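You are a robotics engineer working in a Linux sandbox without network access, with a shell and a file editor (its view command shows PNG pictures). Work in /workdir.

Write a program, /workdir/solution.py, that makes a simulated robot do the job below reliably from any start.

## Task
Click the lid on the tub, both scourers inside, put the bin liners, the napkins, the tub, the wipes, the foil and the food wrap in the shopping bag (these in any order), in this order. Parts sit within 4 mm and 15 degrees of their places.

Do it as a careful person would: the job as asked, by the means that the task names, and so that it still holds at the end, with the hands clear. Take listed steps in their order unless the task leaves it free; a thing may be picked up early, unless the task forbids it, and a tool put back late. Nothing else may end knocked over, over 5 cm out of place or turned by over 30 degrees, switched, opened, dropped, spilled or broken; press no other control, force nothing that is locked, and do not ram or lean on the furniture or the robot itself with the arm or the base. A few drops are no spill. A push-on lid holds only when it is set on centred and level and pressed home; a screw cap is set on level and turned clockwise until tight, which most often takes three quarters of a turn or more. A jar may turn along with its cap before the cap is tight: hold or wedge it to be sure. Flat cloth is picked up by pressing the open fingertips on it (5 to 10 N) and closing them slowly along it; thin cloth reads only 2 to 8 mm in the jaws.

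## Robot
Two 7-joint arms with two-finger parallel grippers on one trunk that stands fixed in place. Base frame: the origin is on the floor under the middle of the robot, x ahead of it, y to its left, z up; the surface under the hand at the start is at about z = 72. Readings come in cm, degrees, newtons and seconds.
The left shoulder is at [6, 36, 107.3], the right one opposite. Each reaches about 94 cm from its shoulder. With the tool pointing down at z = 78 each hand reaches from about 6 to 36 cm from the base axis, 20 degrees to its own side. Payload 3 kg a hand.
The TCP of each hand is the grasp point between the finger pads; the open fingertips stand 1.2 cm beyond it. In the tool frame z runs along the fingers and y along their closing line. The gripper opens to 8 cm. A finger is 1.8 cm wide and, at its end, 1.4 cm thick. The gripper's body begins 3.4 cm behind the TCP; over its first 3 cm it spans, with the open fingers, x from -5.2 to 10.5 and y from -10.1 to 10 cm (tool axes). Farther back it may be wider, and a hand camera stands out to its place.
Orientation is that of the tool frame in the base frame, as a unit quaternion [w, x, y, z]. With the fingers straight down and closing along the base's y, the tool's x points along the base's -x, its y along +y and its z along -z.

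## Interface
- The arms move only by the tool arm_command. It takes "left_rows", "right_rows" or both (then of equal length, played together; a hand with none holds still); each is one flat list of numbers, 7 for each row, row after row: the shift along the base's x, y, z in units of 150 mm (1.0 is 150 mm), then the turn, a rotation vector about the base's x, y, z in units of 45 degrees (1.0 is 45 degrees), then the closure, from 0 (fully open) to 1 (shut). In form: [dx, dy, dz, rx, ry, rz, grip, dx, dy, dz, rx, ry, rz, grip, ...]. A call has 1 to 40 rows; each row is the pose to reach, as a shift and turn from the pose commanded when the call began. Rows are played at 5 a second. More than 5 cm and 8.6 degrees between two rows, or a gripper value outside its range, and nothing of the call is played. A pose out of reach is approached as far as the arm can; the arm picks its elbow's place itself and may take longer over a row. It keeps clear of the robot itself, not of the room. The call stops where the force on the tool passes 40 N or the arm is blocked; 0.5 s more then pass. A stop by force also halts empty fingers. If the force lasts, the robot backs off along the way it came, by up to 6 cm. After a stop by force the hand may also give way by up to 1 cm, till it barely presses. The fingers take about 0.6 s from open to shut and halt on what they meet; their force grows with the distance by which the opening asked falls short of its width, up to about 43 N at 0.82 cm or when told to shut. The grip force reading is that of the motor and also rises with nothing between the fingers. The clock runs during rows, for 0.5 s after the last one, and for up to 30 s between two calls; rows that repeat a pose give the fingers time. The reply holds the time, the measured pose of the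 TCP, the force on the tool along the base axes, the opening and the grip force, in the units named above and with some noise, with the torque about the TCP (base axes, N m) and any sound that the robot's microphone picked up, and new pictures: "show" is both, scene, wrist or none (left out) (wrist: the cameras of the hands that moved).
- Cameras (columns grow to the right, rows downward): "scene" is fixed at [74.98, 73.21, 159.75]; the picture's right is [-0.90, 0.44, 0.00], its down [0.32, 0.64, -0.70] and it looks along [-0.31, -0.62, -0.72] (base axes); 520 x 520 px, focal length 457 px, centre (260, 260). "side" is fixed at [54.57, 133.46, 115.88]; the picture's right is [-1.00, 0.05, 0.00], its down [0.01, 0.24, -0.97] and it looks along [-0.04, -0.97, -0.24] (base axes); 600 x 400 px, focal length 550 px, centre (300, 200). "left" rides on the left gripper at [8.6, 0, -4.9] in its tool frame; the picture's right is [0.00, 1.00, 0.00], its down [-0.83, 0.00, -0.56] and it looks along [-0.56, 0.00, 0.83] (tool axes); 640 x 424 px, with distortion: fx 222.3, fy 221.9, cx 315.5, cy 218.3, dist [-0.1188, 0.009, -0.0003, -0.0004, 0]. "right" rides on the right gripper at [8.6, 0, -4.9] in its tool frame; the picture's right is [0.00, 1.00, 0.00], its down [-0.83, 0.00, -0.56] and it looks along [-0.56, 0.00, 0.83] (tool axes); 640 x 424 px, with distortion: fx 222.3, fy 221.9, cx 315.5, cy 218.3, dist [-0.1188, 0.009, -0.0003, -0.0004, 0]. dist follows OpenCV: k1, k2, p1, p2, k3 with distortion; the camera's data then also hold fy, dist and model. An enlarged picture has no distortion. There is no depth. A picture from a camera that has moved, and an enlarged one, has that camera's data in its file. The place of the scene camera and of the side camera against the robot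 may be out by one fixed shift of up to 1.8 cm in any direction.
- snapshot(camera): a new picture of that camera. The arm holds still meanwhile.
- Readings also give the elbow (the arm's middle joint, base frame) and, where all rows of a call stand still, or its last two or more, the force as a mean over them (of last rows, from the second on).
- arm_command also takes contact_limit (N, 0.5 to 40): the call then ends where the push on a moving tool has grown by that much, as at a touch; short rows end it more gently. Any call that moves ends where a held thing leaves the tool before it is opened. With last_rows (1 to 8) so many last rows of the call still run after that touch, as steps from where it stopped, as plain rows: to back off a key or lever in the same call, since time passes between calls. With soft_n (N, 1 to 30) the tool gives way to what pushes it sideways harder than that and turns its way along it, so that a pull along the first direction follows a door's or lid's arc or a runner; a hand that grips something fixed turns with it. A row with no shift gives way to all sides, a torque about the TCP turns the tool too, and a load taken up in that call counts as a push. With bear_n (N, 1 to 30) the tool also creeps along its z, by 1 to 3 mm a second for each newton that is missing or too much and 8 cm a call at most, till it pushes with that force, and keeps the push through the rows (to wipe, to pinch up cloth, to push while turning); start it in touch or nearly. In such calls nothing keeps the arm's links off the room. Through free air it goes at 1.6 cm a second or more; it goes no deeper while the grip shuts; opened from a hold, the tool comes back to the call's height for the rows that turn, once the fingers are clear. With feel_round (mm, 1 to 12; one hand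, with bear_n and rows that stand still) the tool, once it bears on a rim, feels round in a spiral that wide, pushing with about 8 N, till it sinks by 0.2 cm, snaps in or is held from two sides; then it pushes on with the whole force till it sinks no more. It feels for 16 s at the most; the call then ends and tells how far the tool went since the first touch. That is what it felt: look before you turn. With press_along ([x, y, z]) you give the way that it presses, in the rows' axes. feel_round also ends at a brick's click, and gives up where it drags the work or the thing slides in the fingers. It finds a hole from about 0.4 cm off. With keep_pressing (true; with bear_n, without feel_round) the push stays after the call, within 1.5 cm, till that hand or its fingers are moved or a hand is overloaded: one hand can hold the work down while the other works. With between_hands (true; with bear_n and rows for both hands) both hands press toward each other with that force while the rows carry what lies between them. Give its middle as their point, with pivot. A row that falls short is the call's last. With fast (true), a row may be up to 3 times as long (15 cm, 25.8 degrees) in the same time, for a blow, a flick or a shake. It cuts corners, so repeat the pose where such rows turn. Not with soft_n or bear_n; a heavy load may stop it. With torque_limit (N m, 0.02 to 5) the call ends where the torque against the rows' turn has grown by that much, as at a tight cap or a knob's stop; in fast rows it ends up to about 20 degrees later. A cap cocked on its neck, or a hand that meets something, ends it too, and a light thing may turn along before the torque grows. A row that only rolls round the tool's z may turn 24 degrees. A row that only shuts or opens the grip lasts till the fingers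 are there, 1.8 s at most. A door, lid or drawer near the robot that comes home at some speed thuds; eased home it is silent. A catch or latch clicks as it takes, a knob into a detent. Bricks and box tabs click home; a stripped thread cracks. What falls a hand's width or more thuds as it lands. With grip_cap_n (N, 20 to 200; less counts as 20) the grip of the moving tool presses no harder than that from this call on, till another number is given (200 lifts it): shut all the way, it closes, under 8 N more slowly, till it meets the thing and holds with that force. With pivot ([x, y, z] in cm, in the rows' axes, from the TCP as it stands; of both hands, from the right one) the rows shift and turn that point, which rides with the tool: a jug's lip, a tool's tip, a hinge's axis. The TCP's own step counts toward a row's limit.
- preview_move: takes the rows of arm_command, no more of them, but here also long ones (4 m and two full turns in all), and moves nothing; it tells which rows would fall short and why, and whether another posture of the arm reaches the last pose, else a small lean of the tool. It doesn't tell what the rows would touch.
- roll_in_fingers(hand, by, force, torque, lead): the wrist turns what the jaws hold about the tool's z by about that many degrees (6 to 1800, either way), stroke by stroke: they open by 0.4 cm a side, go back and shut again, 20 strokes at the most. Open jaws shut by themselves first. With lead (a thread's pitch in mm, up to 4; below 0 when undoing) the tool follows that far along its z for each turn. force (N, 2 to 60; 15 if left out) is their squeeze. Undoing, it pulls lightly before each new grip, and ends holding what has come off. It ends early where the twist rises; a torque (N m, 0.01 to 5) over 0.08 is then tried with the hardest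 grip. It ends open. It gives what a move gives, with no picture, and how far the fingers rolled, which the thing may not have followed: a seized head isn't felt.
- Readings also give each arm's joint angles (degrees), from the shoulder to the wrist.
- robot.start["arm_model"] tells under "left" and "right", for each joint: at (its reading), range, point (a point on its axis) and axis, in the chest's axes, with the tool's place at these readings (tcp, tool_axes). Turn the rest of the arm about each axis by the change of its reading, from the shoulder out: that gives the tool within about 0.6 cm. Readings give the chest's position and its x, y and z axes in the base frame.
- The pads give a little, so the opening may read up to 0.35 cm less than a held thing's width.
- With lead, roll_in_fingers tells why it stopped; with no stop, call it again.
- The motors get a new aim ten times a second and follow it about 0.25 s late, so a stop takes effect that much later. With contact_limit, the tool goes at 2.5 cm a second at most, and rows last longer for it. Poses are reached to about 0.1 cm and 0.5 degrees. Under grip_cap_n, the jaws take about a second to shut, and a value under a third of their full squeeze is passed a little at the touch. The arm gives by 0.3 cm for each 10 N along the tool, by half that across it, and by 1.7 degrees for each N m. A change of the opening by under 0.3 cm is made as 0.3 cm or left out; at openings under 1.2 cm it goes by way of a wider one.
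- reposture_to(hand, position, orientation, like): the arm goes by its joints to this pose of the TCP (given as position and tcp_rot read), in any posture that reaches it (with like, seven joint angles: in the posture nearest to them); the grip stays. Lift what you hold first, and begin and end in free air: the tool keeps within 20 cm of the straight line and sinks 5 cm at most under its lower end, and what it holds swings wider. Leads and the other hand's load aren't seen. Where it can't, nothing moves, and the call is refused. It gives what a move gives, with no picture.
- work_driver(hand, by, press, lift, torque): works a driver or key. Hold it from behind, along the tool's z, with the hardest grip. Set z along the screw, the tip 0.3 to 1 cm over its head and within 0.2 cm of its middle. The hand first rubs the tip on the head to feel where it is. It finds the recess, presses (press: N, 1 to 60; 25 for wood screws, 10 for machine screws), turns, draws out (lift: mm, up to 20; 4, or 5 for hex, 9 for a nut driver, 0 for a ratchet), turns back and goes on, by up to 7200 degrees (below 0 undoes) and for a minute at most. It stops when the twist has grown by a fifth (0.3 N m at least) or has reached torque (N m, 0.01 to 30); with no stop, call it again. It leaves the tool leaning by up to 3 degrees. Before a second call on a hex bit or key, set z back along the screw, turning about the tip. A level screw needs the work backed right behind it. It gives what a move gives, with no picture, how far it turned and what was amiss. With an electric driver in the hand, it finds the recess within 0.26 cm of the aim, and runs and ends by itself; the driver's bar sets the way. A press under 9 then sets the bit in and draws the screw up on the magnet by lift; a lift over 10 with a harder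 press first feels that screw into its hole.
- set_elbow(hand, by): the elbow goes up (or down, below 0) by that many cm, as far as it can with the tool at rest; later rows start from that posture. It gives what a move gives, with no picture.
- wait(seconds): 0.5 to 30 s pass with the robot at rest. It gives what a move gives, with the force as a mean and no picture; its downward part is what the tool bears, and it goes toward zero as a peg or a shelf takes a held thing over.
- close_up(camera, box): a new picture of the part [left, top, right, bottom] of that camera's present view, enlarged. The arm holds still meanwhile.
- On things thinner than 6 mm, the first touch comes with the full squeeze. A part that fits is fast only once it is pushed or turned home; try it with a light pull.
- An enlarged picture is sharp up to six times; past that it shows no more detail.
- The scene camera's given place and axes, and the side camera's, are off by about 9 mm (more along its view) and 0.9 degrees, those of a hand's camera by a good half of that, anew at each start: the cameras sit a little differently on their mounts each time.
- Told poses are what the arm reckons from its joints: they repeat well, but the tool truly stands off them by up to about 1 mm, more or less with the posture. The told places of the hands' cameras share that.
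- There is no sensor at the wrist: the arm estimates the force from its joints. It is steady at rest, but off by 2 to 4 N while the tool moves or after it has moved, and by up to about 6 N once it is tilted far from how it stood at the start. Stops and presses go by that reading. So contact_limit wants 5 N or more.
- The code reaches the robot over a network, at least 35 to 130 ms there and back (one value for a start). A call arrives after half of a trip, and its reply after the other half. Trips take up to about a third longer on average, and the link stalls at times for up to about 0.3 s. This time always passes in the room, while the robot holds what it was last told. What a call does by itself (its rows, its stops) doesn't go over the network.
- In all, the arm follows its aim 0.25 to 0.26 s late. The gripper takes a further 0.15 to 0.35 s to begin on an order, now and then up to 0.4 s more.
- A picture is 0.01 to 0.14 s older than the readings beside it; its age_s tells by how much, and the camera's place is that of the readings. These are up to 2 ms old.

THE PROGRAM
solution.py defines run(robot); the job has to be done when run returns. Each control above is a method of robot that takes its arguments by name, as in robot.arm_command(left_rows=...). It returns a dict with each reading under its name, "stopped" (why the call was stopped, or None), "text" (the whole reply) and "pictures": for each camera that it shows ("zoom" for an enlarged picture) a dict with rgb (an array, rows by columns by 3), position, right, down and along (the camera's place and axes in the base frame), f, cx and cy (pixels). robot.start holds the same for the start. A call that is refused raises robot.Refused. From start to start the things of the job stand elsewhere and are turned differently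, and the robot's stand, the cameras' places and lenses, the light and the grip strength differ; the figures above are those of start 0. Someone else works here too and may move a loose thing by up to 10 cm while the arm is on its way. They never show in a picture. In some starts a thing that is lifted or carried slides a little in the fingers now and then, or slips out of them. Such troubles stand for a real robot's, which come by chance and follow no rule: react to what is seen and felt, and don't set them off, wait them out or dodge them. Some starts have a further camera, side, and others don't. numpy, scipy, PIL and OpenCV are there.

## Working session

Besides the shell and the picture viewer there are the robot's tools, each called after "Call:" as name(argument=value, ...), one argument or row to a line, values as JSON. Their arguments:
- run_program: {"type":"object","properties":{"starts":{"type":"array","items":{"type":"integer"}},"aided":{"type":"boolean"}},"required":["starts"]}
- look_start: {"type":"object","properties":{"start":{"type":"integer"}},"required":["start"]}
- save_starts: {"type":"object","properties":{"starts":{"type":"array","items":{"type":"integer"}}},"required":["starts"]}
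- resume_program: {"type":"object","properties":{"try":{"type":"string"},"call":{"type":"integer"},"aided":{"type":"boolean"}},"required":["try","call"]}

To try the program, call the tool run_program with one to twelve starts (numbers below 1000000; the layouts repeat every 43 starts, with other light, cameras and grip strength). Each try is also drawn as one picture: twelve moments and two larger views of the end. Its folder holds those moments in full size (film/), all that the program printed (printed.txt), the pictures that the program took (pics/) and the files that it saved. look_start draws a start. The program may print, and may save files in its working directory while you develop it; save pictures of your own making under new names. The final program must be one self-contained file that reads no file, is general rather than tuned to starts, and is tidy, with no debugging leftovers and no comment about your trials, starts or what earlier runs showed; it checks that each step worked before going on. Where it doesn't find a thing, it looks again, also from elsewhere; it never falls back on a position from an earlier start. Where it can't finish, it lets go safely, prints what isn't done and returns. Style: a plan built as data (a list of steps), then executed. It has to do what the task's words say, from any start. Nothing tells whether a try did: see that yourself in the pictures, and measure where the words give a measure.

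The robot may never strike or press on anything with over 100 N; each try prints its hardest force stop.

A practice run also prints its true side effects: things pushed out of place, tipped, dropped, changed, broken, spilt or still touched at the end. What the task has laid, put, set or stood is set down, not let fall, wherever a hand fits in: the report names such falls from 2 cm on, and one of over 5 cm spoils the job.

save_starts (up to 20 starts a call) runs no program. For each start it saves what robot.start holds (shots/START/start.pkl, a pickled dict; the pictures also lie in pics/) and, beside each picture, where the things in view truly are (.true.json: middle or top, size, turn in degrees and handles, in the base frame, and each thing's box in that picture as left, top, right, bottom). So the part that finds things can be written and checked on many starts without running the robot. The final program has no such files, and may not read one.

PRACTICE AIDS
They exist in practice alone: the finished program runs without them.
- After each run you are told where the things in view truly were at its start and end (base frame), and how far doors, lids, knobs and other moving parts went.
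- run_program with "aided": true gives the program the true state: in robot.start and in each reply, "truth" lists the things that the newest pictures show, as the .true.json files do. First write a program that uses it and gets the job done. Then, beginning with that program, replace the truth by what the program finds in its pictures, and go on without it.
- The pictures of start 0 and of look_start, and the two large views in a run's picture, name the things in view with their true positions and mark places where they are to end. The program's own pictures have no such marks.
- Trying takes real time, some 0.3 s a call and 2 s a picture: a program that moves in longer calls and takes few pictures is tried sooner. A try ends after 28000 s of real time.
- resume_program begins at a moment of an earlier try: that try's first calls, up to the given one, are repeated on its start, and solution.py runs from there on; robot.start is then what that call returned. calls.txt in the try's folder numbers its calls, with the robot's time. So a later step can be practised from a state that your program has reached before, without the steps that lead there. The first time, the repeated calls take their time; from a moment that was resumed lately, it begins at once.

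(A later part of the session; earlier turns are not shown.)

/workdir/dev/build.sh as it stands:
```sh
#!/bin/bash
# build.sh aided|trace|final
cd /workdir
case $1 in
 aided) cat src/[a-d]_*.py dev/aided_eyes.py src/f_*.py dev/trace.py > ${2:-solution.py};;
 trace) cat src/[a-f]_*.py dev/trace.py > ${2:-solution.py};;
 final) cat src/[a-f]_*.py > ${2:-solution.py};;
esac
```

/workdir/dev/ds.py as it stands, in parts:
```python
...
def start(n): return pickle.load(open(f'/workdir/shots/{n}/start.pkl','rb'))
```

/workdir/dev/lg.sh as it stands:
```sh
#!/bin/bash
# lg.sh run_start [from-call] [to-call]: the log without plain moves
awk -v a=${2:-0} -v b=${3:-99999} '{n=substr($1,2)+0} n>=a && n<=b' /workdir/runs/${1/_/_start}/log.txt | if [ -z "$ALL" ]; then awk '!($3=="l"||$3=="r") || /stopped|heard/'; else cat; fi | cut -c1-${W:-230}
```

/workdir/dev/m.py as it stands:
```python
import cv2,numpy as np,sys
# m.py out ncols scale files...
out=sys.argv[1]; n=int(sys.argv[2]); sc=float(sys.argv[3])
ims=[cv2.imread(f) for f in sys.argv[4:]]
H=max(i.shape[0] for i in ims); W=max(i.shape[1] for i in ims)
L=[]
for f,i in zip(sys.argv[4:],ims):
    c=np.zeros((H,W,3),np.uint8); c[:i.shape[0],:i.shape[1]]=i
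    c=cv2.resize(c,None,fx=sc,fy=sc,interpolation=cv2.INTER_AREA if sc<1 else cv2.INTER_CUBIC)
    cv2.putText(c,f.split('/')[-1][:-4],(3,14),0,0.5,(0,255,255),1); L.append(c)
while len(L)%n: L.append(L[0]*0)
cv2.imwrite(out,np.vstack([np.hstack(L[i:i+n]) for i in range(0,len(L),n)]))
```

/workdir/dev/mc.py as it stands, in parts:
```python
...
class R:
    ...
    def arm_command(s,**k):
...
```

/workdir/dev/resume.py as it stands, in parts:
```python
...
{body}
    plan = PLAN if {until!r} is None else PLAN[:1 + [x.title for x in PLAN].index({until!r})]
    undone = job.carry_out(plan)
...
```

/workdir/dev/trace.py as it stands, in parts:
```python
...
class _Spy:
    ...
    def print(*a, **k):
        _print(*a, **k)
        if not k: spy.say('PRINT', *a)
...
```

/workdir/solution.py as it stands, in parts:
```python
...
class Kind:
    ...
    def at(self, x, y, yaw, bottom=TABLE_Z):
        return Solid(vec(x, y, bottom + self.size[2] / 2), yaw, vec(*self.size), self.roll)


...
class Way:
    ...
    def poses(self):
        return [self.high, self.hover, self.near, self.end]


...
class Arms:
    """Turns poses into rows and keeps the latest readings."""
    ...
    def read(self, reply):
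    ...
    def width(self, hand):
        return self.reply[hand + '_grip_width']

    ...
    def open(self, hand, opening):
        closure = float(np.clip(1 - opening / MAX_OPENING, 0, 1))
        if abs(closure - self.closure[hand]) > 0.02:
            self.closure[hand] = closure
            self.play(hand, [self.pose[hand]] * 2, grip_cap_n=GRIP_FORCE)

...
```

Call:
resume_program(
  try="054_start61",
  call=179,
  aided=true,
)

```text
start 61: the program ran to its end; ended at 320 s after 42 calls; force stops 0; side effects: none; picture: runs/060_start61/film.png
truly, at the start (base frame, cm): tub middle [60.7, 37.8, 73.0], turned 3.0 degrees; steel scourer middle [45.9, 40.1, 73.7], turned -108.0 degrees; steel scourer middle [46.6, 24.4, 73.7], turned 115.0 degrees; tub lid middle [68.0, 16.0, 73.4], turned -17.0 degrees; bin liners middle [48.0, 49.8, 74.6], turned -109.0 degrees; shopping bag middle [47.4, 1.0, 79.2]; napkins middle [67.0, -13.0, 74.1], turned 151.0 degrees; wipes middle [63.4, -40.2, 73.6], turned -93.0 degrees; foil middle [39.7, -31.8, 74.1], turned -84.0 degrees; food wrap middle [49.3, -26.9, 74.1], turned 7.0 degrees
truly, at the end (base frame, cm): tub middle [60.1, 37.6, 73.0], turned 4.0 degrees; steel scourer middle [57.7, 37.6, 74.1], turned -134.0 degrees; steel scourer middle [62.5, 37.8, 74.1], turned 26.0 degrees; tub lid middle [60.1, 37.6, 74.9], turned 4.0 degrees; bin liners middle [43.8, 9.3, 74.6], turned -47.0 degrees; shopping bag middle [46.7, 1.0, 79.3]; napkins middle [67.0, -13.0, 74.1], turned 151.0 degrees; wipes middle [63.4, -40.2, 73.6], turned -93.0 degrees; foil middle [39.7, -31.8, 74.1], turned -84.0 degrees; food wrap middle [47.6, -6.1, 74.1], turned 129.0 degrees
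solution.py:2026: SyntaxWarning: "is" with 'str' literal. Did you mean "=="?
  plan = PLAN if 'bag the bin liners' is None else PLAN[:1 + [x.title for x in PLAN].index('bag the bin liners')]
Done.
end 320.0
```

```bash
cd /workdir; sed -i 's/plan = PLAN if {until!r} is None else/plan = PLAN if not {until!r} else/' dev/resume.py; for r in 057 058 059 060; do echo "== $r"; dev/lg.sh ${r}_61 | grep -v 'preview\|viewpoint' | head -22 | cut -c1-190; done; python3 dev/m.py /tmp/a.png 4 0.6 $(for r in 057 058 059 060; do ls runs/${r}_start61/film/* | sed -n '2p;12p'; done)
```

```text
== 057
#4 t=348.7 ===== recover []
#5 t=348.7 seen 1.3s    
#5 t=348.7 ===== put_in_bag ['wipes']
#8 t=354.1 seen 0.5s napkins (66.8,-12.5,151) d0.37 e0.56; wipes (50.4,-14.8,159) d0.33 e0.60   
#10 t=354.1 transfer 2.8s wipes right c5.2 [ 50.4 -14.8  74. ] y-21 p15 r0 o8.0 0.0 step[ 5.7 -5.7]
#12 t=361.9 seen 0.9s wipes (50.8,-15.1,159) d0.24 e0.43   
#14 t=361.9 transfer 0.1s wipes right c5.0 [ 50.8 -15.1  74. ] y-21 p15 r0 o8.0 0.0 step[ 5.7 -5.7]
#16 t=365.2 seen 0.5s wipes (50.8,-15.3,160) d0.14 e0.33   
#18 t=365.2 transfer 0.1s wipes right c4.8 [ 50.8 -15.3  74. ] y-20 p15 r0 o8.0 0.0 step[ 5.7 -5.7]
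#26 t=378.4 placement 0.0s wipes right c0.6 [47.6 -3.6 78.5] y170 p15 r0 o6.6 0.0 step[-0.2  1.4]
#30 t=387.5 seen 1.1s    
#31 t=387.5 placement 0.0s wipes right c0.3 [47.6 -3.6 78.5] y170 p15 r0 o6.6 0.0 step[-0.2  1.4]
#39 t=401.4 seen 1.4s @bin lin (44.0,9.0,43) d0.24 e0.18; @foil (46.8,1.9,42) d0.24 e0.20; @wipes (48.0,-4.1,174) d0.22 e0.84!!   
#42 t=404.8 seen 1.1s @bin lin (43.9,9.0,44) d0.24 e0.20  droop [] 
#42 t=404.8 ===== withdraw []
#44 t=412.7 PRINT Done.
== 058
#3 t=396.6 ===== recover []
#4 t=396.6 seen 1.3s    
#4 t=396.6 ===== put_in_bag ['napkins']
#7 t=399.6 seen 1.2s @wipes (47.4,-3.2,171) d0.22 e0.27   
#10 t=404.5 seen 0.7s    
#13 t=409.0 seen 0.9s napkins (59.7,-2.9,12) d0.39 e1.01!!   
#13 t=409.0 transfer 2.1s napkins None
#13 t=409.0 free_spots 19.3s napkins ['left', 'right'] 80
#13 t=409.0 transfer 33.5s napkins None
#13 t=409.0 shove 33.5s napkins None None
#15 t=409.0 transfer 39.6s napkins right c13.3 [60.9 -2.8 75.1] y204 p15 r-12 o8.0 -1.2 step[ 0.3 -8.7]
#17 t=443.8 seen 0.6s napkins (60.0,-2.6,9) d0.32 e0.90!!   
#19 t=443.8 transfer 6.4s napkins right c13.1 [61.2 -2.6 75.1] y201 p15 r-12 o8.0 -1.2 step[ 0.3 -8.7]
#21 t=453.3 seen 0.7s napkins (60.1,-2.7,5) d0.27 e0.81!!   
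#23 t=453.3 transfer 6.1s napkins right c13.9 [61.3 -2.8 75.1] y197 p15 r-12 o8.0 -1.2 step[ 0.2 -8.7]
#28 t=469.3 r 2 [61.31, -2.87, 75.11] F [1.3, 0.8, 1.6] w 4.3 ff 3.4 q [21, 44, 11, 114, 12, 6, -180]  stopped in row 1 (right hand): the held thing left the tool; the commanded pose is now 
#32 t=473.4 placement 2.3s napkins right c0.9 [ 69.3 -20.7  75.1] y180 p15 r0 o8.0 -1.2 step[0. 0.]
#35 t=479.3 seen 0.1s    
#36 t=479.3 placement 2.3s napkins right c0.9 [ 69.3 -20.7  75.1] y180 p15 r0 o8.0 -1.2 step[0. 0.]
#38 t=483.8 seen 0.0s    
#39 t=483.8 placement 1.9s napkins right c0.8 [ 69.3 -20.7  75.1] y180 p15 r0 o8.0 -1.2 step[0. 0.]
#46 t=495.1 seen 0.6s napkins (71.3,-20.7,6) d0.15 e0.29   
== 059
#3 t=440.6 l 2 [54.68, 27.33, 98.04] F [0.1, 1.6, -1.2] w 8.0 ff 0.1 q [-99, 12, 112, 140, -37, 42, 85]  heard: thud
#4 t=441.5 ===== recover []
#5 t=441.5 seen 0.8s closed t (55.9,28.6,47) d0.24 e0.09   
#5 t=441.5 ===== put_in_bag ['closed tub']
#7 t=441.5 transfer 0.0s closed tub left c0.3 [55.9 28.6 75.6] y47 p0 r0 o8.0 0.0 step[0. 0.]
#9 t=443.7 seen 0.1s closed t (55.9,28.6,47) d0.23 e0.08   
#11 t=443.7 transfer 0.0s closed tub left c0.3 [55.9 28.6 75.6] y47 p0 r0 o8.0 0.0 step[0. 0.]
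#13 t=446.0 seen 0.1s closed t (55.8,28.5,46) d0.16 e0.07   
#15 t=446.0 transfer 0.0s closed tub left c0.2 [55.8 28.5 75.6] y46 p0 r0 o8.0 0.0 step[0. 0.]
#23 t=457.5 placement 0.0s closed tub left c0.2 [47.8 -0.  85.6] y45 p-15 r0 o6.5 -0.36 step[-0.2  0.1]
#26 t=461.7 seen 0.1s @wipes (47.5,-3.3,171) d0.21 e0.17   
#27 t=461.7 placement 0.0s closed tub left c0.1 [47.8 -0.  85.6] y45 p-15 r0 o6.5 -0.36 step[-0.2  0.1]
#35 t=472.2 seen 0.1s @closed  (49.2,0.8,40) d0.20 e0.59   
#38 t=474.5 seen 0.2s @closed  (49.1,0.8,40) d0.20 e0.44; bag (46.8,1.2,0) d0.30 e0.83!!  droop [] 
#38 t=474.5 ===== withdraw []
#39 t=478.0 PRINT Done.
== 060
#2 t=259.2 l 2 [46.67, 18.25, 98.01] F [-0.9, -0.9, -3.1] w 8.0 ff 0.0 q [-67, -41, 87, 129, 30, 76, 43]  heard: thud
#3 t=260.1 ===== recover []
#4 t=260.1 seen 2.4s    
#4 t=260.1 ===== put_in_bag ['bin liners']
#7 t=265.9 seen 0.7s bin line (75.7,33.1,104) d0.81 e0.07   
#9 t=265.9 transfer 3.3s bin liners left c1.9 [75.7 33.1 75.2] y-76 p0 r0 o7.8 0.0 step[0. 0.]
#11 t=273.7 seen 0.1s bin line (75.8,33.1,103) d0.24 e0.08   
#13 t=273.7 transfer 0.4s bin liners left c1.7 [75.8 33.1 75.2] y-77 p0 r0 o7.8 0.0 step[0. 0.]
#15 t=277.2 seen 1.6s closed t (60.3,37.6,3) d0.16 e0.17; bin line (75.8,33.2,104) d0.16 e0.17   
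#17 t=277.2 transfer 0.4s bin liners left c1.6 [75.8 33.2 75.2] y-76 p0 r0 o7.8 0.0 step[0. 0.]
#25 t=291.2 placement 0.1s bin liners left c1.6 [44.1  9.1 75.5] y-136 p0 r-20 o5.9 0.0 step[ 0.4 -1.2]
#28 t=296.1 seen 0.4s @food wr (47.7,-5.7,39) d0.24 e0.45   
#29 t=296.1 placement 0.1s bin liners left c1.4 [44.1  9.1 75.5] y-136 p0 r-20 o5.9 0.0 step[ 0.4 -1.2]
#32 t=303.8 l 10 [44.08, 9.07, 75.22] F [0.2, -1.5, -2.9] w 5.13 ff 19.0 q [-10, 43, 44, 124, -43, 53, -70] {'contact_limit': 8} stopped in row 10 (left hand): the force on the tool changed 
#37 t=309.8 seen 0.4s @food wr (47.7,-5.8,39) d0.24 e0.35; @bin lin (43.8,9.4,43) d0.23 e0.09   
#40 t=312.2 seen 0.7s wipes (63.4,-39.6,-3) d0.41 e0.64; napkins (67.0,-12.5,151) d0.48 e0.49; @food wr (47.6,-6.0,39) d0.24 e0.06; bag (46.8,1.1,0) d0.30 e0.78  droop [] 
#40 t=312.2 ===== withdraw []
#42 t=320.0 PRINT Done.
```

View /tmp/a.png

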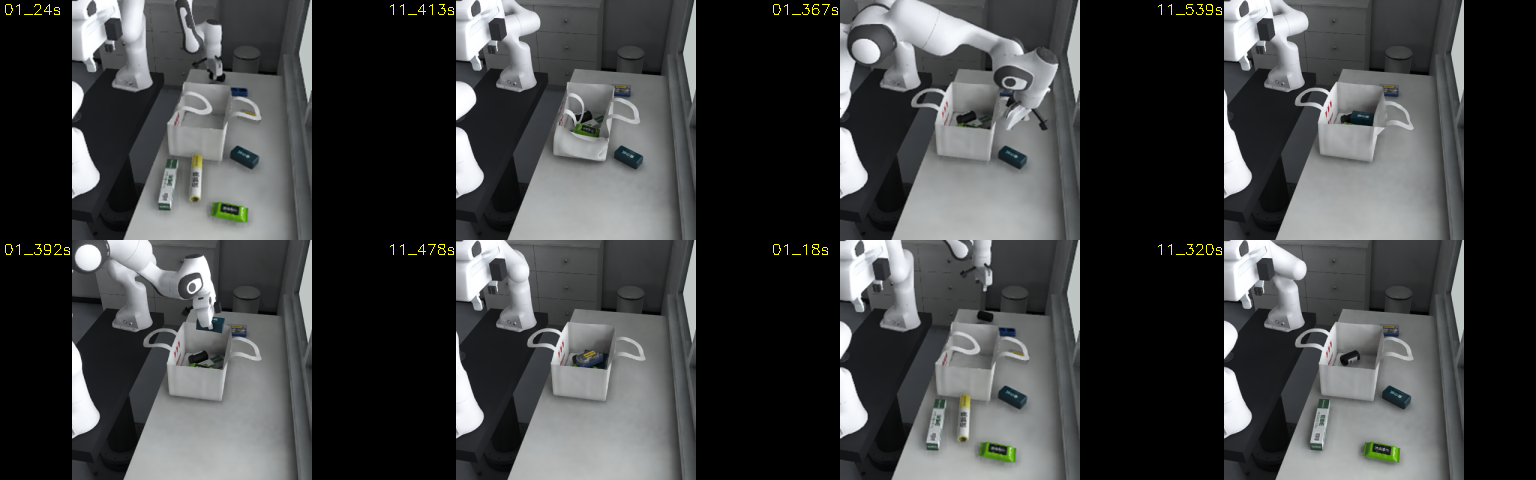

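```bash
cd /workdir; cat > dev/chaos.py <<'EOF'


# ---- development only: lets go of the load at random moments
class _Chaos:
    load = None; left = 0; count = Counter(); rng = None
_play0 = Arms.play
def _play(self, hand, poses, **o):
    job, C = self.robot.job, _Chaos
    if job.load and not o and poses:
        C.rng = C.rng or np.random.default_rng(int(abs(self.robot.start['left_position'][0]) * 1000) + int(self.robot.start['pictures']['left']['rgb'].sum()) % 1000)
        if job.load is not C.load:
            C.load = job.load; C.left = C.rng.integers(4, 32) if C.rng.random() < 0.45 and C.count[job.load.name] < 1 else 10 ** 9
        if C.left < len(poses):
            n = C.left; C.left = 10 ** 9; C.count[job.load.name] += 1; poses = (poses + poses[-1:] * 3)[:n + 4]
            rows = self.rows(hand, poses); self.closure[hand] = c = max(0.0, 1 - (self.width(hand) + 2.0) / 8)
            for i in range(n, len(poses)): rows[hand + '_rows'][7 * i + 6] = c
            self.read(self.robot.arm_command(**rows)); print('CHAOS', job.load.name, poses[n + 2].at.round())
            return 'the held thing left the tool'
        C.left -= len(poses)
    return _play0(self, hand, poses, **o)
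Arms.play = _play
EOF
sed -i 's|^ final)| chaos) cat src/[a-f]_*.py dev/trace.py dev/chaos.py > ${2:-solution.py};;\n final)|' dev/build.sh; dev/build.sh chaos; python3 -c "import ast;ast.parse(open('solution.py').read())"; grep -v 'ok$' /tmp/mc1.txt | cut -c1-400; wc -l /tmp/mc1.txt
```

```text
164 | cpu 40 | end 8.0 | shoves | 5 | spots | 5 | Not done: seat the first scourer; seat the second scourer; set the lid on the tub; click the lid home; fold the handles out of the way; bag the food wrap; bag the bin liners; bag the foil; bag the wipes; bag the napkins; bag the closed tub | Setback: no hand can get at the first scourer | bag [ 47. -29.] foil(-8,-40,95) food(1,-44,94) wipe(26,-40,5
203 | cpu 46 | end 312.6 | shoves | 5 | spots | 6 | Not done: bag the wipes | Setback: no hand can get at the wipes | bag [62.  6.] foil(-11,-39,88) food(2,-37,83) wipe(29,-46,77) napk(15,-23,88) tub(24,47,178) lid(12,37,3) bin (-5,40,142) firs(19,31,96) seco(27,22,156)
226 | cpu 67 | end 254.2 | shoves | 10 | spots | 10 | Not done: bag the bin liners; bag the wipes | Setback: no hand can get at the bin liners | Setback: no hand can get at the wipes | bag [ 62. -14.] foil(-4,-28,102) food(4,-45,87) wipe(28,-37,73) napk(17,-30,134) tub(13,32,83) lid(7,45,91) bin (17,13,121) firs(-7,42,10) seco(-5,22,178)
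97 /tmp/mc1.txt
```

Call:
run_program(
  starts=[86,87,88,89,90,91,92,93,94,95],
  aided=true,
)

```text
start 86: the program ran to its end; ended at 373 s after 260 calls; force stops 0; side effects: none; picture: runs/061_start86/film.png
truly, at the start (base frame, cm): tub middle [80.4, 26.0, 73.0], turned -14.0 degrees; steel scourer middle [61.0, 21.6, 73.7], turned 110.0 degrees; steel scourer middle [43.3, 30.6, 73.7], turned 65.0 degrees; tub lid middle [59.6, 31.7, 73.4], turned -167.0 degrees; bin liners middle [46.6, 45.4, 74.6], turned 151.0 degrees; shopping bag middle [52.4, -4.0, 79.2]; napkins middle [78.6, -22.8, 74.1], turned -133.0 degrees; wipes middle [70.1, -43.6, 73.6], turned -162.0 degrees; foil middle [40.5, -36.5, 74.1], turned 93.0 degrees; food wrap middle [52.7, -37.4, 74.1], turned 159.0 degrees
truly, at the end (base frame, cm): tub middle [80.3, 26.0, 73.0], turned -13.0 degrees; steel scourer middle [82.7, 25.4, 74.1], turned 154.0 degrees; steel scourer middle [78.0, 26.6, 74.1], turned 46.0 degrees; tub lid middle [80.6, 25.6, 75.5], turned 166.0 degrees; bin liners middle [46.6, 45.4, 74.6], turned 151.0 degrees; shopping bag middle [52.4, -4.0, 79.2]; napkins middle [78.6, -22.8, 74.1], turned -133.0 degrees; wipes middle [70.1, -43.6, 73.6], turned -162.0 degrees; foil middle [40.5, -36.5, 74.1], turned 93.0 degrees; food wrap middle [52.7, -37.4, 74.1], turned 159.0 degrees
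CHAOS lid [81. 26. 79.]
Setback: the left hand stopped: the held thing left the tool
Setback: the tub is not to be seen on the table
Setback: the tub is not to be seen on the table
Setback: the tub is not to be seen on the table
Setback: the tub is not to be seen on the table
Not done: set the lid on the tub; click the lid home; bag the food wrap; bag the bin liners; bag the foil; bag the wipes; bag the napkins; bag the closed tub
end 373.3

start 87: the program ran to its end; ended at 831 s after 594 calls; force stops 0; side effects: none; picture: runs/061_start87/film.png
truly, at the start (base frame, cm): tub middle [35.7, 13.4, 73.0], turned -100.0 degrees; steel scourer middle [30.4, 26.6, 73.7], turned 105.0 degrees; steel scourer middle [66.6, -1.4, 73.7], turned 5.0 degrees; tub lid middle [42.1, 35.1, 73.4], turned -46.0 degrees; bin liners middle [55.2, 22.5, 74.6], turned 106.0 degrees; shopping bag middle [42.4, -14.0, 79.2]; napkins middle [60.9, -35.1, 74.1], turned 3.0 degrees; wipes middle [54.4, -56.8, 73.6], turned 76.0 degrees; foil middle [31.7, -43.5, 74.1], turned -88.0 degrees; food wrap middle [39.5, -47.6, 74.1], turned 171.0 degrees
truly, at the end (base frame, cm): tub middle [36.7, -3.2, 75.1], turned -151.0 degrees; steel scourer middle [38.3, -1.1, 75.3], turned 152.0 degrees; steel scourer middle [34.1, -3.4, 75.3], turned -29.0 degrees; tub lid middle [35.9, -1.7, 75.7], turned -151.0 degrees; bin liners middle [39.2, -7.5, 74.6], turned -49.0 degrees; shopping bag middle [41.6, -13.7, 79.3]; napkins middle [45.9, -11.3, 78.2]; wipes middle [42.1, -18.2, 77.8]; foil middle [40.8, -12.8, 74.1], turned 42.0 degrees; food wrap middle [41.5, -20.3, 74.2], turned 127.0 degrees
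CHAOS first scourer [32. 24. 82.]
Setback: the right hand stopped: the held thing left the tool
CHAOS bin liners [39. -7. 81.]
Setback: the right hand stopped: the held thing left the tool
CHAOS foil [ 34. -41.  96.]
Setback: the right hand stopped: the held thing left the tool
CHAOS closed tub [ 42. -13.  98.]
Setback: the left hand stopped: the held thing left the tool
Setback: the closed tub is not to be seen on the table
Setback: the closed tub is not to be seen on the table
Setback: the closed tub is not to be seen on the table
Setback: the closed tub is not to be seen on the table
Not done: bag the closed tub
end 831.1

start 88: the program ran to its end; ended at 603 s after 420 calls; force stops 0; side effects: none; picture: runs/061_start88/film.png
truly, at the start (base frame, cm): tub middle [70.4, 36.2, 73.0], turned 23.0 degrees; steel scourer middle [56.0, 52.4, 73.7], turned -117.0 degrees; steel scourer middle [53.5, 36.6, 73.7], turned -57.0 degrees; tub lid middle [73.3, 47.9, 73.4], turned -12.0 degrees; bin liners middle [88.9, 19.5, 74.6], turned 162.0 degrees; shopping bag middle [62.4, 6.0, 79.2]; napkins middle [85.3, -22.7, 74.1], turned 36.0 degrees; wipes middle [84.5, -34.5, 73.6], turned -95.0 degrees; foil middle [51.1, -26.3, 74.1], turned -80.0 degrees; food wrap middle [63.3, -21.7, 74.1], turned 176.0 degrees
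truly, at the end (base frame, cm): tub middle [57.1, 10.2, 75.0], turned 32.0 degrees; steel scourer middle [58.6, 12.5, 74.8], turned -149.0 degrees; steel scourer middle [54.3, 9.9, 74.8], turned 38.0 degrees; tub lid middle [56.1, 11.7, 75.0], turned 32.0 degrees; bin liners middle [55.8, 18.6, 74.6], turned 110.0 degrees; shopping bag middle [61.7, 6.1, 79.3]; napkins middle [64.5, 3.8, 81.4]; wipes middle [63.1, 3.2, 77.8]; foil middle [61.6, 6.7, 74.1], turned -138.0 degrees; food wrap middle [62.2, -0.6, 74.2], turned 129.0 degrees
CHAOS wipes [63.  2. 98.]
Setback: the right hand stopped: the held thing left the tool
Setback: no hand can take the napkins to its place
Setback: no hand can take the napkins to its place
CHAOS napkins [ 79. -26.  82.]
Setback: the right hand stopped: the held thing left the tool
Set down in the bag, but not to be made out there: the closed tub
Done.
end 602.9

start 89: the program ran to its end; ended at 577 s after 427 calls; force stops 0; side effects: none; picture: runs/061_start89/film.png
truly, at the start (base frame, cm): tub middle [54.2, 21.0, 73.0], turned -43.0 degrees; steel scourer middle [55.7, 37.4, 73.7], turned 162.0 degrees; steel scourer middle [78.1, 24.2, 73.7], turned 59.0 degrees; tub lid middle [39.8, 34.4, 73.4], turned -147.0 degrees; bin liners middle [71.6, 6.4, 74.6], turned -115.0 degrees; shopping bag middle [47.4, -9.0, 79.2]; napkins middle [64.8, -20.5, 74.1], turned -85.0 degrees; wipes middle [69.2, -47.8, 73.6], turned 65.0 degrees; foil middle [37.0, -40.0, 74.1], turned -81.0 degrees; food wrap middle [46.0, -36.2, 74.1], turned -180.0 degrees
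truly, at the end (base frame, cm): tub middle [52.8, 21.7, 73.0], turned -40.0 degrees; steel scourer middle [50.9, 23.4, 74.5], turned 4.0 degrees; steel scourer middle [54.7, 20.0, 74.1], turned 17.0 degrees; tub lid middle [60.3, 28.9, 73.4], turned 150.0 degrees; bin liners middle [71.6, 6.4, 74.6], turned -115.0 degrees; shopping bag middle [47.4, -9.0, 79.2]; napkins middle [64.8, -20.5, 74.1], turned -85.0 degrees; wipes middle [69.2, -47.8, 73.6], turned 65.0 degrees; foil middle [37.0, -40.0, 74.1], turned -81.0 degrees; food wrap middle [46.0, -36.2, 74.1], turned -180.0 degrees
CHAOS first scourer [53. 23. 83.]
Setback: the left hand stopped: the held thing left the tool
CHAOS lid [49. 25. 83.]
Setback: the left hand stopped: the held thing left the tool
Setback: a scourer is not in its pocket
Setback: the lid does not click
Setback: the lid does not click
Setback: the lid does not click
Not done: set the lid on the tub; click the lid home; fold the handles out of the way; bag the food wrap; bag the bin liners; bag the foil; bag the wipes; bag the napkins; bag the closed tub
end 577.1

start 90: the program ran to its end; ended at 1251 s after 889 calls; force stops 0; side effects: none; picture: runs/061_start90/film.png
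truly, at the start (base frame, cm): tub middle [55.8, 50.7, 73.0], turned -84.0 degrees; steel scourer middle [49.6, 41.0, 73.7], turned 81.0 degrees; steel scourer middle [62.9, 31.6, 73.7], turned 46.0 degrees; tub lid middle [75.4, 38.5, 73.4], turned 140.0 degrees; bin liners middle [88.9, 30.7, 74.6], turned -171.0 degrees; shopping bag middle [62.4, 6.0, 79.2]; napkins middle [70.4, -21.5, 74.1], turned -71.0 degrees; wipes middle [81.6, -22.3, 73.6], turned 168.0 degrees; foil middle [51.3, -33.9, 74.1], turned -91.0 degrees; food wrap middle [57.8, -30.5, 74.1], turned 1.0 degrees
truly, at the end (base frame, cm): tub middle [61.4, 36.8, 75.3], turned 20.0 degrees; steel scourer middle [63.8, 37.5, 74.0], turned -60.0 degrees; steel scourer middle [59.2, 35.9, 74.0], turned -126.0 degrees; tub lid middle [61.4, 36.8, 73.4], turned -160.0 degrees; bin liners middle [59.1, 15.3, 74.6], turned 123.0 degrees; shopping bag middle [61.4, 6.4, 79.1]; napkins middle [55.8, 9.1, 78.9]; wipes middle [57.1, 8.3, 75.6]; foil middle [60.0, 3.6, 74.1], turned -139.0 degrees; food wrap middle [62.8, -0.4, 74.1], turned 127.0 degrees
Setback: the fingers met something over the foil
CHAOS foil [ 54. -32.  82.]
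Setback: the right hand stopped: the held thing left the tool
CHAOS wipes [ 74. -12.  98.]
Setback: the right hand stopped: the held thing left the tool
CHAOS napkins [ 70. -20.  98.]
Setback: the right hand stopped: the held thing left the tool
CHAOS closed tub [60. 18. 98.]
Setback: the left hand stopped: the held thing left the tool
Setback: the closed tub is not to be seen on the table
Setback: the lid is not to be seen on the table
Setback: the fingers missed the first scourer
Setback: the first scourer is not to be seen on the table
Setback: the first scourer is not to be seen on the table
Setback: the fingers missed the first scourer
Not done: seat the second scourer; set the lid on the tub; click the lid home; bag the closed tub
end 1251.4

start 91: the program ran to its end; ended at 596 s after 430 calls; force stops 0; side effects: shop wipes was dropped, not set down; shop foil was dropped, not set down; wipes was let fall 19 cm into its place; foil was let fall 19 cm into its place; picture: runs/061_start91/film.png
truly, at the start (base frame, cm): tub middle [54.8, 8.0, 73.0], turned 171.0 degrees; steel scourer middle [39.6, 21.2, 73.7], turned -36.0 degrees; steel scourer middle [42.4, 2.8, 73.7], turned 129.0 degrees; tub lid middle [71.2, 0.6, 73.4], turned -81.0 degrees; bin liners middle [60.9, 20.7, 74.6], turned 100.0 degrees; shopping bag middle [47.4, -19.0, 79.2]; napkins middle [79.0, -40.6, 74.1], turned -5.0 degrees; wipes middle [65.0, -68.8, 73.6], turned -122.0 degrees; foil middle [36.6, -47.1, 74.1], turned 95.0 degrees; food wrap middle [47.7, -46.6, 74.1], turned -176.0 degrees
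truly, at the end (base frame, cm): tub middle [50.0, -18.0, 79.5], turned 44.0 degrees; steel scourer middle [51.7, -15.9, 79.7], turned -168.0 degrees; steel scourer middle [48.4, -19.1, 81.1], turned 80.0 degrees; tub lid middle [50.0, -17.4, 81.2], turned -136.0 degrees; bin liners middle [43.6, -11.1, 74.6], turned -46.0 degrees; shopping bag middle [46.7, -18.9, 79.3]; napkins middle [43.9, -11.5, 79.1]; wipes middle [47.8, -22.5, 77.8]; foil middle [47.2, -18.3, 74.1], turned 41.0 degrees; food wrap middle [47.6, -26.2, 74.2], turned -51.0 degrees
CHAOS foil [ 47. -18.  88.]
Setback: the right hand stopped: the held thing left the tool
CHAOS wipes [ 47. -23.  98.]
Setback: the right hand stopped: the held thing left the tool
Setback: no hand can take the napkins to its place
Setback: no hand can take the napkins to its place
CHAOS napkins [ 57. -27.  98.]
Setback: the right hand stopped: the held thing left the tool
Set down in the bag, but not to be made out there: the closed tub
Done.
end 595.6

start 92: the program ran to its end; ended at 1873 s after 1278 calls; force stops 1, the hardest at 40 N; side effects: shop bag was pushed out of place; picture: runs/061_start92/film.png
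truly, at the start (base frame, cm): tub middle [61.2, 35.8, 73.0], turned -105.0 degrees; steel scourer middle [49.5, 42.1, 73.7], turned 87.0 degrees; steel scourer middle [40.9, 20.8, 73.7], turned -34.0 degrees; tub lid middle [52.8, 21.4, 73.4], turned 94.0 degrees; bin liners middle [79.1, 16.4, 74.6], turned 157.0 degrees; shopping bag middle [52.4, -4.0, 79.2]; napkins middle [72.3, -30.3, 74.1], turned -130.0 degrees; wipes middle [69.3, -47.3, 73.6], turned -128.0 degrees; foil middle [41.6, -31.6, 74.1], turned -100.0 degrees; food wrap middle [50.7, -33.5, 74.1], turned 179.0 degrees
truly, at the end (base frame, cm): tub middle [54.2, -3.1, 73.0], turned -144.0 degrees; steel scourer middle [56.2, -1.6, 74.1], turned 93.0 degrees; steel scourer middle [52.2, -4.5, 74.1], turned -178.0 degrees; tub lid middle [54.2, -3.1, 74.9], turned 36.0 degrees; bin liners middle [61.4, -15.8, 74.6], turned 91.0 degrees; shopping bag middle [58.3, -25.2, 78.6]; napkins middle [73.5, -32.3, 74.1], turned -136.0 degrees; wipes middle [61.0, -30.2, 76.4]; foil middle [61.0, -21.7, 74.1], turned 180.0 degrees; food wrap middle [56.9, -25.9, 74.2], turned -102.0 degrees
CHAOS first scourer [52. 41. 82.]
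Setback: the left hand stopped: the held thing left the tool
CHAOS lid [60. 34. 83.]
Setback: the left hand stopped: the held thing left the tool
Setback: the fingers met something over the closed tub
CHAOS foil [51. -5. 98.]
Setback: the right hand stopped: the held thing left the tool
Setback: the foil is not to be seen on the table
Setback: the foil is not to be seen on the table
Setback: the foil is not to be seen on the table
Setback: the foil is not to be seen on the table
CHAOS wipes [50. -3. 98.]
Setback: the right hand stopped: the held thing left the tool
Setback: the wipes is not to be seen on the table
Setback: the wipes is not to be seen on the table
Setback: the right hand stopped: stopped in row 4 (right hand): the held thing left the tool; the commanded pose is now the measured one
Setback: the wipes is not to be seen on the table
Setback: the place keeps changing
Setback: the place keeps changing
Setback: the place keeps changing
Setback: the place keeps changing
Setback: the place keeps changing
CHAOS closed tub [53. -6. 98.]
Setback: the left hand stopped: the held thing left the tool
Setback: the closed tub is not to be seen on the table
Setback: the closed tub is not to be seen on the table
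Setback: the closed tub is not to be seen on the table
Setback: the closed tub is not to be seen on the table
Not done: fold the handles out of the way; bag the foil; bag the wipes; bag the napkins; bag the closed tub
end 1873.3

start 93: the program ran to its end; ended at 399 s after 317 calls; force stops 0; side effects: none; picture: runs/061_start93/film.png
truly, at the start (base frame, cm): tub middle [39.6, 16.6, 73.0], turned 133.0 degrees; steel scourer middle [39.3, 40.7, 73.7], turned 142.0 degrees; steel scourer middle [51.7, 19.4, 73.7], turned -32.0 degrees; tub lid middle [64.1, 24.3, 73.4], turned -29.0 degrees; bin liners middle [70.2, 10.4, 74.6], turned 49.0 degrees; shopping bag middle [47.4, -9.0, 79.2]; napkins middle [72.4, -26.3, 74.1], turned 104.0 degrees; wipes middle [57.4, -50.0, 73.6], turned -111.0 degrees; foil middle [36.5, -38.8, 74.1], turned -92.0 degrees; food wrap middle [46.1, -40.9, 74.1], turned 2.0 degrees
truly, at the end (base frame, cm): tub middle [39.7, 16.5, 73.0], turned 133.0 degrees; steel scourer middle [38.0, 18.4, 74.1], turned 100.0 degrees; steel scourer middle [41.3, 14.7, 74.1], turned -16.0 degrees; tub lid middle [38.9, 16.5, 75.5], turned -48.0 degrees; bin liners middle [70.2, 10.4, 74.6], turned 49.0 degrees; shopping bag middle [47.4, -9.0, 79.2]; napkins middle [72.4, -26.3, 74.1], turned 104.0 degrees; wipes middle [57.4, -50.0, 73.6], turned -111.0 degrees; foil middle [36.5, -38.8, 74.1], turned -92.0 degrees; food wrap middle [46.1, -40.9, 74.1], turned 2.0 degrees
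Setback: the tub is out of reach
Setback: the lid slipped out
CHAOS lid [40. 17. 78.]
Setback: the left hand stopped: the held thing left the tool
Setback: the tub is not to be seen on the table
Setback: the tub is not to be seen on the table
Setback: the tub is not to be seen on the table
Not done: set the lid on the tub; click the lid home; fold the handles out of the way; bag the food wrap; bag the bin liners; bag the foil; bag the wipes; bag the napkins; bag the closed tub
end 399.4

start 94: the program ran to its end; ended at 458 s after 344 calls; force stops 0; side effects: none; picture: runs/061_start94/film.png
truly, at the start (base frame, cm): tub middle [43.8, 28.5, 73.0], turned -180.0 degrees; steel scourer middle [61.2, 23.3, 73.7], turned 29.0 degrees; steel scourer middle [33.4, 42.8, 73.7], turned -146.0 degrees; tub lid middle [50.1, 41.0, 73.4], turned -89.0 degrees; bin liners middle [63.7, 40.8, 74.6], turned -56.0 degrees; shopping bag middle [47.4, 1.0, 79.2]; napkins middle [73.8, -14.0, 74.1], turned 51.0 degrees; wipes middle [55.9, -36.6, 73.6], turned -34.0 degrees; foil middle [36.2, -40.2, 74.1], turned -85.0 degrees; food wrap middle [43.9, -29.5, 74.1], turned -177.0 degrees
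truly, at the end (base frame, cm): tub middle [48.7, 0.2, 81.1], turned -142.0 degrees; steel scourer middle [50.6, 1.5, 82.2], turned -18.0 degrees; steel scourer middle [46.8, -1.6, 82.0], turned -109.0 degrees; tub lid middle [48.7, 0.0, 83.0], turned 38.0 degrees; bin liners middle [44.0, 9.0, 74.6], turned -46.0 degrees; shopping bag middle [46.7, 1.1, 79.3]; napkins middle [50.6, 4.4, 78.3]; wipes middle [47.2, -3.7, 77.8]; foil middle [46.2, 1.8, 74.1], turned 43.0 degrees; food wrap middle [47.4, -5.7, 74.2], turned 129.0 degrees
Done.
end 458.0

start 95: the program ran to its end; ended at 678 s after 481 calls; force stops 0; side effects: shop wrap was dropped, not set down; food wrap was let fall 22 cm into its place; picture: runs/061_start95/film.png
truly, at the start (base frame, cm): tub middle [59.1, 35.0, 73.0], turned 86.0 degrees; steel scourer middle [50.6, 34.7, 73.7], turned 117.0 degrees; steel scourer middle [73.4, 34.5, 73.7], turned 67.0 degrees; tub lid middle [79.3, 24.3, 73.4], turned 144.0 degrees; bin liners middle [62.4, 54.9, 74.6], turned 70.0 degrees; shopping bag middle [62.4, 6.0, 79.2]; napkins middle [89.2, -13.9, 74.1], turned -95.0 degrees; wipes middle [67.0, -30.5, 73.6], turned 85.0 degrees; foil middle [61.7, -18.8, 74.1], turned 1.0 degrees; food wrap middle [68.4, -41.2, 74.1], turned 98.0 degrees
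truly, at the end (base frame, cm): tub middle [63.8, 4.7, 81.0], turned 43.0 degrees; steel scourer middle [65.7, 6.1, 82.2], turned 167.0 degrees; steel scourer middle [62.1, 2.7, 81.9], turned -148.0 degrees; tub lid middle [63.9, 4.5, 82.8], turned -137.0 degrees; bin liners middle [58.1, 14.3, 74.6], turned -45.0 degrees; shopping bag middle [61.9, 5.8, 79.3]; napkins middle [66.0, 9.2, 78.3]; wipes middle [62.6, 1.0, 77.8]; foil middle [61.7, 6.8, 74.2], turned 43.0 degrees; food wrap middle [63.5, -1.0, 74.2], turned 131.0 degrees
CHAOS first scourer [59. 37. 83.]
Setback: the left hand stopped: the held thing left the tool
CHAOS lid [79. 27. 81.]
Setback: the left hand stopped: the held thing left the tool
CHAOS food wrap [62.  1. 92.]
Setback: the right hand stopped: the held thing left the tool
CHAOS napkins [ 80. -20.  82.]
Setback: the right hand stopped: the held thing left the tool
CHAOS closed tub [60. 25. 98.]
Setback: the left hand stopped: the held thing left the tool
Done.
end 677.8
```

```bash
cd /workdir; dev/lg.sh 061_93 60 | grep -v 'viewpoint' | head -40 | cut -c1-250; echo; dev/lg.sh 061_89 | grep -v 'preview\|viewpoint\|transfer' | head -52 | cut -c1-200
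```

```text
#63 t=87.3 seen 2.2s second s (48.2,20.4,152) d0.18 e0.18 {'first scourer': 1}  
#66 t=93.6 seen 0.7s bin line (70.4,10.0,142) d0.49 e0.46; second s (48.2,20.3,152) d0.18 e0.28 {'first scourer': 1}  
#66 t=93.6 ===== seat_scourer [2]
#68 t=93.6 transfer 1.1s second scourer left c1.3 [48.2 20.3 74.6] y-30 p-28 r0 o6.5 0.0 step[0. 0.]
#70 t=96.8 seen 1.4s bin line (70.3,10.0,142) d0.49 e0.41; second s (48.2,20.3,152) d0.18 e0.33 {'first scourer': 1}  
#72 t=96.8 transfer 0.1s second scourer left c1.3 [48.2 20.3 74.6] y-30 p-28 r0 o6.4 0.0 step[0. 0.]
#74 t=101.4 seen 2.2s second s (48.2,20.4,152) d0.18 e0.26 {'first scourer': 1}  
#76 t=101.4 preview left hand would fall short: row 9 (row 9: joint 6 at its end (1 is at the shoulder); short by 3.4 cm and 0.0 degrees; another posture of the arm reaches the last pose)
#78 t=101.4 preview left hand would fall short: row 9 (row 9: joint 6 at its end (1 is at the shoulder); short by 3.4 cm and 0.0 degrees; another posture of the arm reaches the last pose)
#80 t=101.4 preview left hand would fall short: row 11 (row 11: joint 6 at its end (1 is at the shoulder); short by 3.4 cm and 0.0 degrees; another posture of the arm reaches the last pose)
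#82 t=101.4 preview left hand would fall short: row 12 (row 12: joint 6 at its end (1 is at the shoulder); short by 3.4 cm and 0.0 degrees; another posture of the arm reaches the last pose)
#84 t=101.4 transfer 0.2s second scourer left c1.7 [48.2 20.4 74.6] y-60 p-28 r0 o6.6 0.0 step[0. 0.]
#86 t=106.8 seen 0.5s second s (48.1,20.4,153) d0.18 e0.16 {'first scourer': 1}  
#88 t=106.8 transfer 0.1s second scourer left c1.3 [48.1 20.4 74.6] y-30 p-28 r0 o6.5 0.0 step[0. 0.]
#90 t=109.5 seen 1.9s  {'first scourer': 1}  
#92 t=109.5 preview left hand would fall short: row 9 (row 9: joint 6 at its end (1 is at the shoulder); short by 3.3 cm and 0.0 degrees; another posture of the arm reaches the last pose)
#94 t=109.5 preview left hand would fall short: row 9 (row 9: joint 6 at its end (1 is at the shoulder); short by 3.3 cm and 0.0 degrees; another posture of the arm reaches the last pose)
#96 t=109.5 preview left hand would fall short: row 11 (row 11: joint 6 at its end (1 is at the shoulder); short by 3.3 cm and 0.0 degrees; another posture of the arm reaches the last pose)
#98 t=109.5 preview left hand would fall short: row 12 (row 12: joint 6 at its end (1 is at the shoulder); short by 3.3 cm and 0.0 degrees; another posture of the arm reaches the last pose)
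#100 t=109.5 preview left hand would fall short: row 9 (row 9: joint 6 at its end (1 is at the shoulder); short by 3.3 cm and 0.0 degrees; another posture of the arm reaches the last pose)
#102 t=109.5 preview left hand would fall short: row 9 (row 9: joint 6 at its end (1 is at the shoulder); short by 3.3 cm and 0.0 degrees; another posture of the arm reaches the last pose)
#104 t=109.5 preview left hand would fall short: row 9 (row 9: joint 6 at its end (1 is at the shoulder); short by 3.3 cm and 0.0 degrees; another posture of the arm reaches the last pose)
#106 t=109.5 preview left hand would fall short: row 11 (row 11: joint 6 at its end (1 is at the shoulder); short by 3.3 cm and 0.0 degrees; another posture of the arm reaches the last pose)
#108 t=109.5 preview left hand would fall short: row 12 (row 12: joint 6 at its end (1 is at the shoulder); short by 3.3 cm and 0.0 degrees; another posture of the arm reaches the last pose)
#110 t=109.5 transfer 1.6s second scourer left c1.7 [48.1 20.5 74.6] y-30 p-15 r0 o6.7 0.0 step[0. 0.]
#110 t=109.5 transfer 1.8s second scourer left c1.7 [48.1 20.5 74.6] y-30 p-15 r0 o6.7 0.0 step[0. 0.]
#112 t=116.4 seen 1.4s second s (48.2,20.4,152) d0.17 e0.19 {'first scourer': 1}  
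#114 t=116.4 transfer 0.1s second scourer left c1.8 [48.2 20.4 74.6] y-30 p-15 r0 o6.7 0.0 step[0. 0.]
#122 t=130.6 placement 0.0s second scourer left c1.1 [41.4 14.7 75.5] y-47 p-15 r0 o6.8 0.0 step[5.7 5.7]
#124 t=132.1 seen 0.8s  {'first scourer': 1}  
#125 t=132.1 placement 0.0s second scourer left c1.1 [41.4 14.7 75.5] y-47 p-15 r0 o6.8 0.0 step[5.7 5.7]
#128 t=138.4 l 7 [41.46, 14.63, 75.56] F [0.8, -0.2, 0.0] w 4.12 ff 16.9 q [17, 27, 11, 157, -2, -17, -19] {'contact_limit': 8} stopped in row 7 (left hand): the force on the tool changed by as much as was asked; the commanded pos
#132 t=142.9 seen 1.6s  {'first scourer': 1}  
#136 t=148.2 seen 0.1s lid (64.1,24.0,150) d0.33 e0.28; bin line (70.2,10.0,142) d0.49 e0.40 {'first scourer': 1, 'second scourer': -1}  
#136 t=148.2 ===== set_lid_on []
#138 t=148.2 transfer 0.5s lid left c0.3 [64.1 24.  74.2] y-30 p0 r0 o8.0 0.0 step[0. 0.]
#142 t=154.0 seen 0.4s lid (64.1,24.0,150) d0.24 e0.26; bin line (70.2,10.1,142) d0.34 e0.31 {'first scourer': 1, 'second scourer': -1}  
#144 t=154.0 transfer 0.3s lid left c0.3 [64.1 24.  74.2] y-30 p0 r0 o8.0 0.0 step[0. 0.]
#146 t=156.8 seen 1.3s lid (64.0,24.2,150) d0.17 e0.15 {'first scourer': 1, 'second scourer': -1}  
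#148 t=156.8 transfer 0.2s lid left c0.2 [64.  24.2 74.2] y-30 p0 r0 o8.0 0.0 step[0. 0.]

#0 t=0 ===== survey []
#0 t=0 seen 1.4s table (57.7,-8.9,0) d1.22   
#0 t=0 seen 1.2s    
#4 t=7.5 seen 3.8s wipes (69.2,-48.0,153) d0.63 e0.24; tub (54.4,20.7,136) d0.71 e0.35; lid (40.1,34.0,36) d0.56 e0.47; bin line (71.4,6.3,63) d0.59 e0.21; bag (46.9,-9.1,-0) d0.30 e0.19  droop [1] 
#7 t=14.0 seen 2.1s wipes (69.3,-48.1,154) d0.45 e0.28; foil (37.3,-40.2,99) d0.31 e0.37; food wra (46.3,-36.4,270) d0.32 e0.38   
#11 t=20.8 seen 0.8s tub (54.4,21.0,137) d0.36 e0.17; lid (39.9,34.2,36) d0.33 e0.21; bin line (71.6,6.5,64) d0.52 e0.13; first sc (55.6,37.6,-2) d0.38 e0.18   
#11 t=20.8 ===== find_things []
#14 t=23.3 seen 0.7s lid (39.8,34.3,35) d0.32 e0.11; first sc (55.8,37.6,-3) d0.38 e0.24   
#17 t=26.5 seen 1.1s tub (54.3,21.0,137) d0.27 e0.14; bin line (71.6,6.6,65) d0.36 e0.19; first sc (55.8,37.5,-2) d0.30 e0.16; second s (78.5,24.5,3) d0.36 e0.46   
#20 t=30.1 seen 0.7s lid (39.8,34.3,34) d0.32 e0.11; first sc (55.8,37.6,-2) d0.30 e0.21   
#23 t=33.3 seen 0.6s bin line (71.6,6.6,65) d0.36 e0.20; first sc (55.7,37.6,-3) d0.30 e0.19   
#27 t=39.4 seen 0.6s wipes (69.3,-48.1,154) d0.45 e0.32; foil (37.3,-40.2,99) d0.28 e0.32; food wra (46.3,-36.3,270) d0.32 e0.34   
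#30 t=42.5 seen 1.1s wipes (69.2,-47.9,155) d0.31 e0.08; napkins (65.0,-20.7,93) d0.35 e0.30   
#30 t=42.5 ===== seat_scourer [1]
#35 t=49.8 seen 0.5s first sc (55.8,37.5,-1) d0.24 e0.10; second s (78.4,24.5,2) d0.36 e0.37   
#39 t=52.5 seen 0.2s tub (54.3,21.1,137) d0.27 e0.14; first sc (55.9,37.5,-2) d0.16 e0.20   
#49 t=65.5 placement 0.0s first scourer left c0.2 [52.5 22.7 75.5] y-43 p0 r0 o6.8 0.0 step[0. 0.]
#50 t=68.0 PRINT CHAOS first scourer [53. 23. 83.]
#50 t=68.0 PRINT Setback: the left hand stopped: the held thing left the tool
#50 t=68.0 ===== recover []
#54 t=72.9 seen 0.6s tub (54.4,21.0,140) d0.27 e0.28; second s (78.3,24.5,3) d0.36 e0.40 {'first scourer': 1}  
#54 t=72.9 ===== seat_scourer [2]
#58 t=75.9 seen 0.6s bin line (71.8,6.5,66) d0.29 e0.23; second s (78.5,24.3,-0) d0.24 e0.40 {'first scourer': 1}  
#62 t=78.8 seen 1.9s second s (78.2,24.3,-1) d0.16 e0.16 {'first scourer': 1}  
#72 t=93.6 placement 0.0s second scourer left c0.2 [56.2 19.4 75.5] y-40 p0 r0 o6.8 0.0 step[0. 0.]
#74 t=95.9 seen 1.4s tub (54.3,20.8,142) d0.21 e0.06 {'first scourer': 1}  
#75 t=95.9 placement 0.0s second scourer left c0.0 [56.2 19.3 75.5] y-38 p0 r0 o6.8 0.0 step[0. 0.]
#82 t=106.4 seen 1.4s tub (54.3,20.7,143) d0.15 e0.03 {'first scourer': 1, 'second scourer': -1}  
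#82 t=106.4 ===== set_lid_on []
#86 t=111.3 seen 0.4s lid (39.8,34.4,34) d0.16 e0.03 {'first scourer': 1, 'second scourer': -1}  
#97 t=124.3 placement 0.0s lid left c0.2 [54.  20.9 76.3] y-37 p0 r0 o8.0 0.0 step[0. 0.]
#98 t=126.8 PRINT CHAOS lid [49. 25. 83.]
#98 t=126.8 PRINT Setback: the left hand stopped: the held thing left the tool
#98 t=126.8 ===== recover []
#101 t=130.8 seen 0.6s lid (49.1,27.6,14) d0.28 e0.75 {'first scourer': 1, 'second scourer': -1}  
#101 t=130.8 ===== set_lid_on []
#101 t=130.8 free_spots 1.3s lid ['left', 'right'] 80
#105 t=137.3 seen 0.3s lid (49.0,27.5,14) d0.25 e0.60 {'first scourer': 1, 'second scourer': -1}  
#109 t=140.2 seen 1.7s lid (49.2,27.4,14) d0.18 e0.65; first sc (52.4,22.3,-3) d0.23 e0.15 {'second scourer': -1}  
#120 t=154.4 placement 0.1s lid left c0.3 [46.8 33.  74.5] y0 p0 r0 o8.0 -1.2 step[0. 0.]
#122 t=155.9 seen 1.3s  {'second scourer': -1}  
#123 t=155.9 placement 0.1s lid left c0.3 [46.8 33.  74.5] y0 p0 r0 o8.0 -1.2 step[0. 0.]
#130 t=166.4 seen 1.4s lid (47.6,33.5,16) d0.17 e0.05 {'second scourer': -1}  
#130 t=166.4 PRINT Setback: a scourer is not in its pocket
#130 t=166.4 ===== recover []
#132 t=169.8 seen 0.1s  {'second scourer': -1, 'first scourer': 1}  
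#132 t=169.8 ===== set_lid_on []
#136 t=171.7 seen 0.1s  {'second scourer': -1, 'first scourer': 1}  
#140 t=174.0 seen 0.4s lid (47.6,33.6,18) d0.16 e0.07 {'second scourer': -1, 'first scourer': 1}  
#150 t=185.6 placement 0.0s lid left c0.2 [54.  20.9 76.3] y-37 p0 r0 o8.0 0.0 step[0. 0.]
#152 t=188.1 seen 1.1s  {'second scourer': -1, 'first scourer': 1}  
#153 t=188.1 placement 0.0s lid left c0.0 [54.  20.9 76.3] y-37 p0 r0 o8.0 0.0 step[0. 0.]
```

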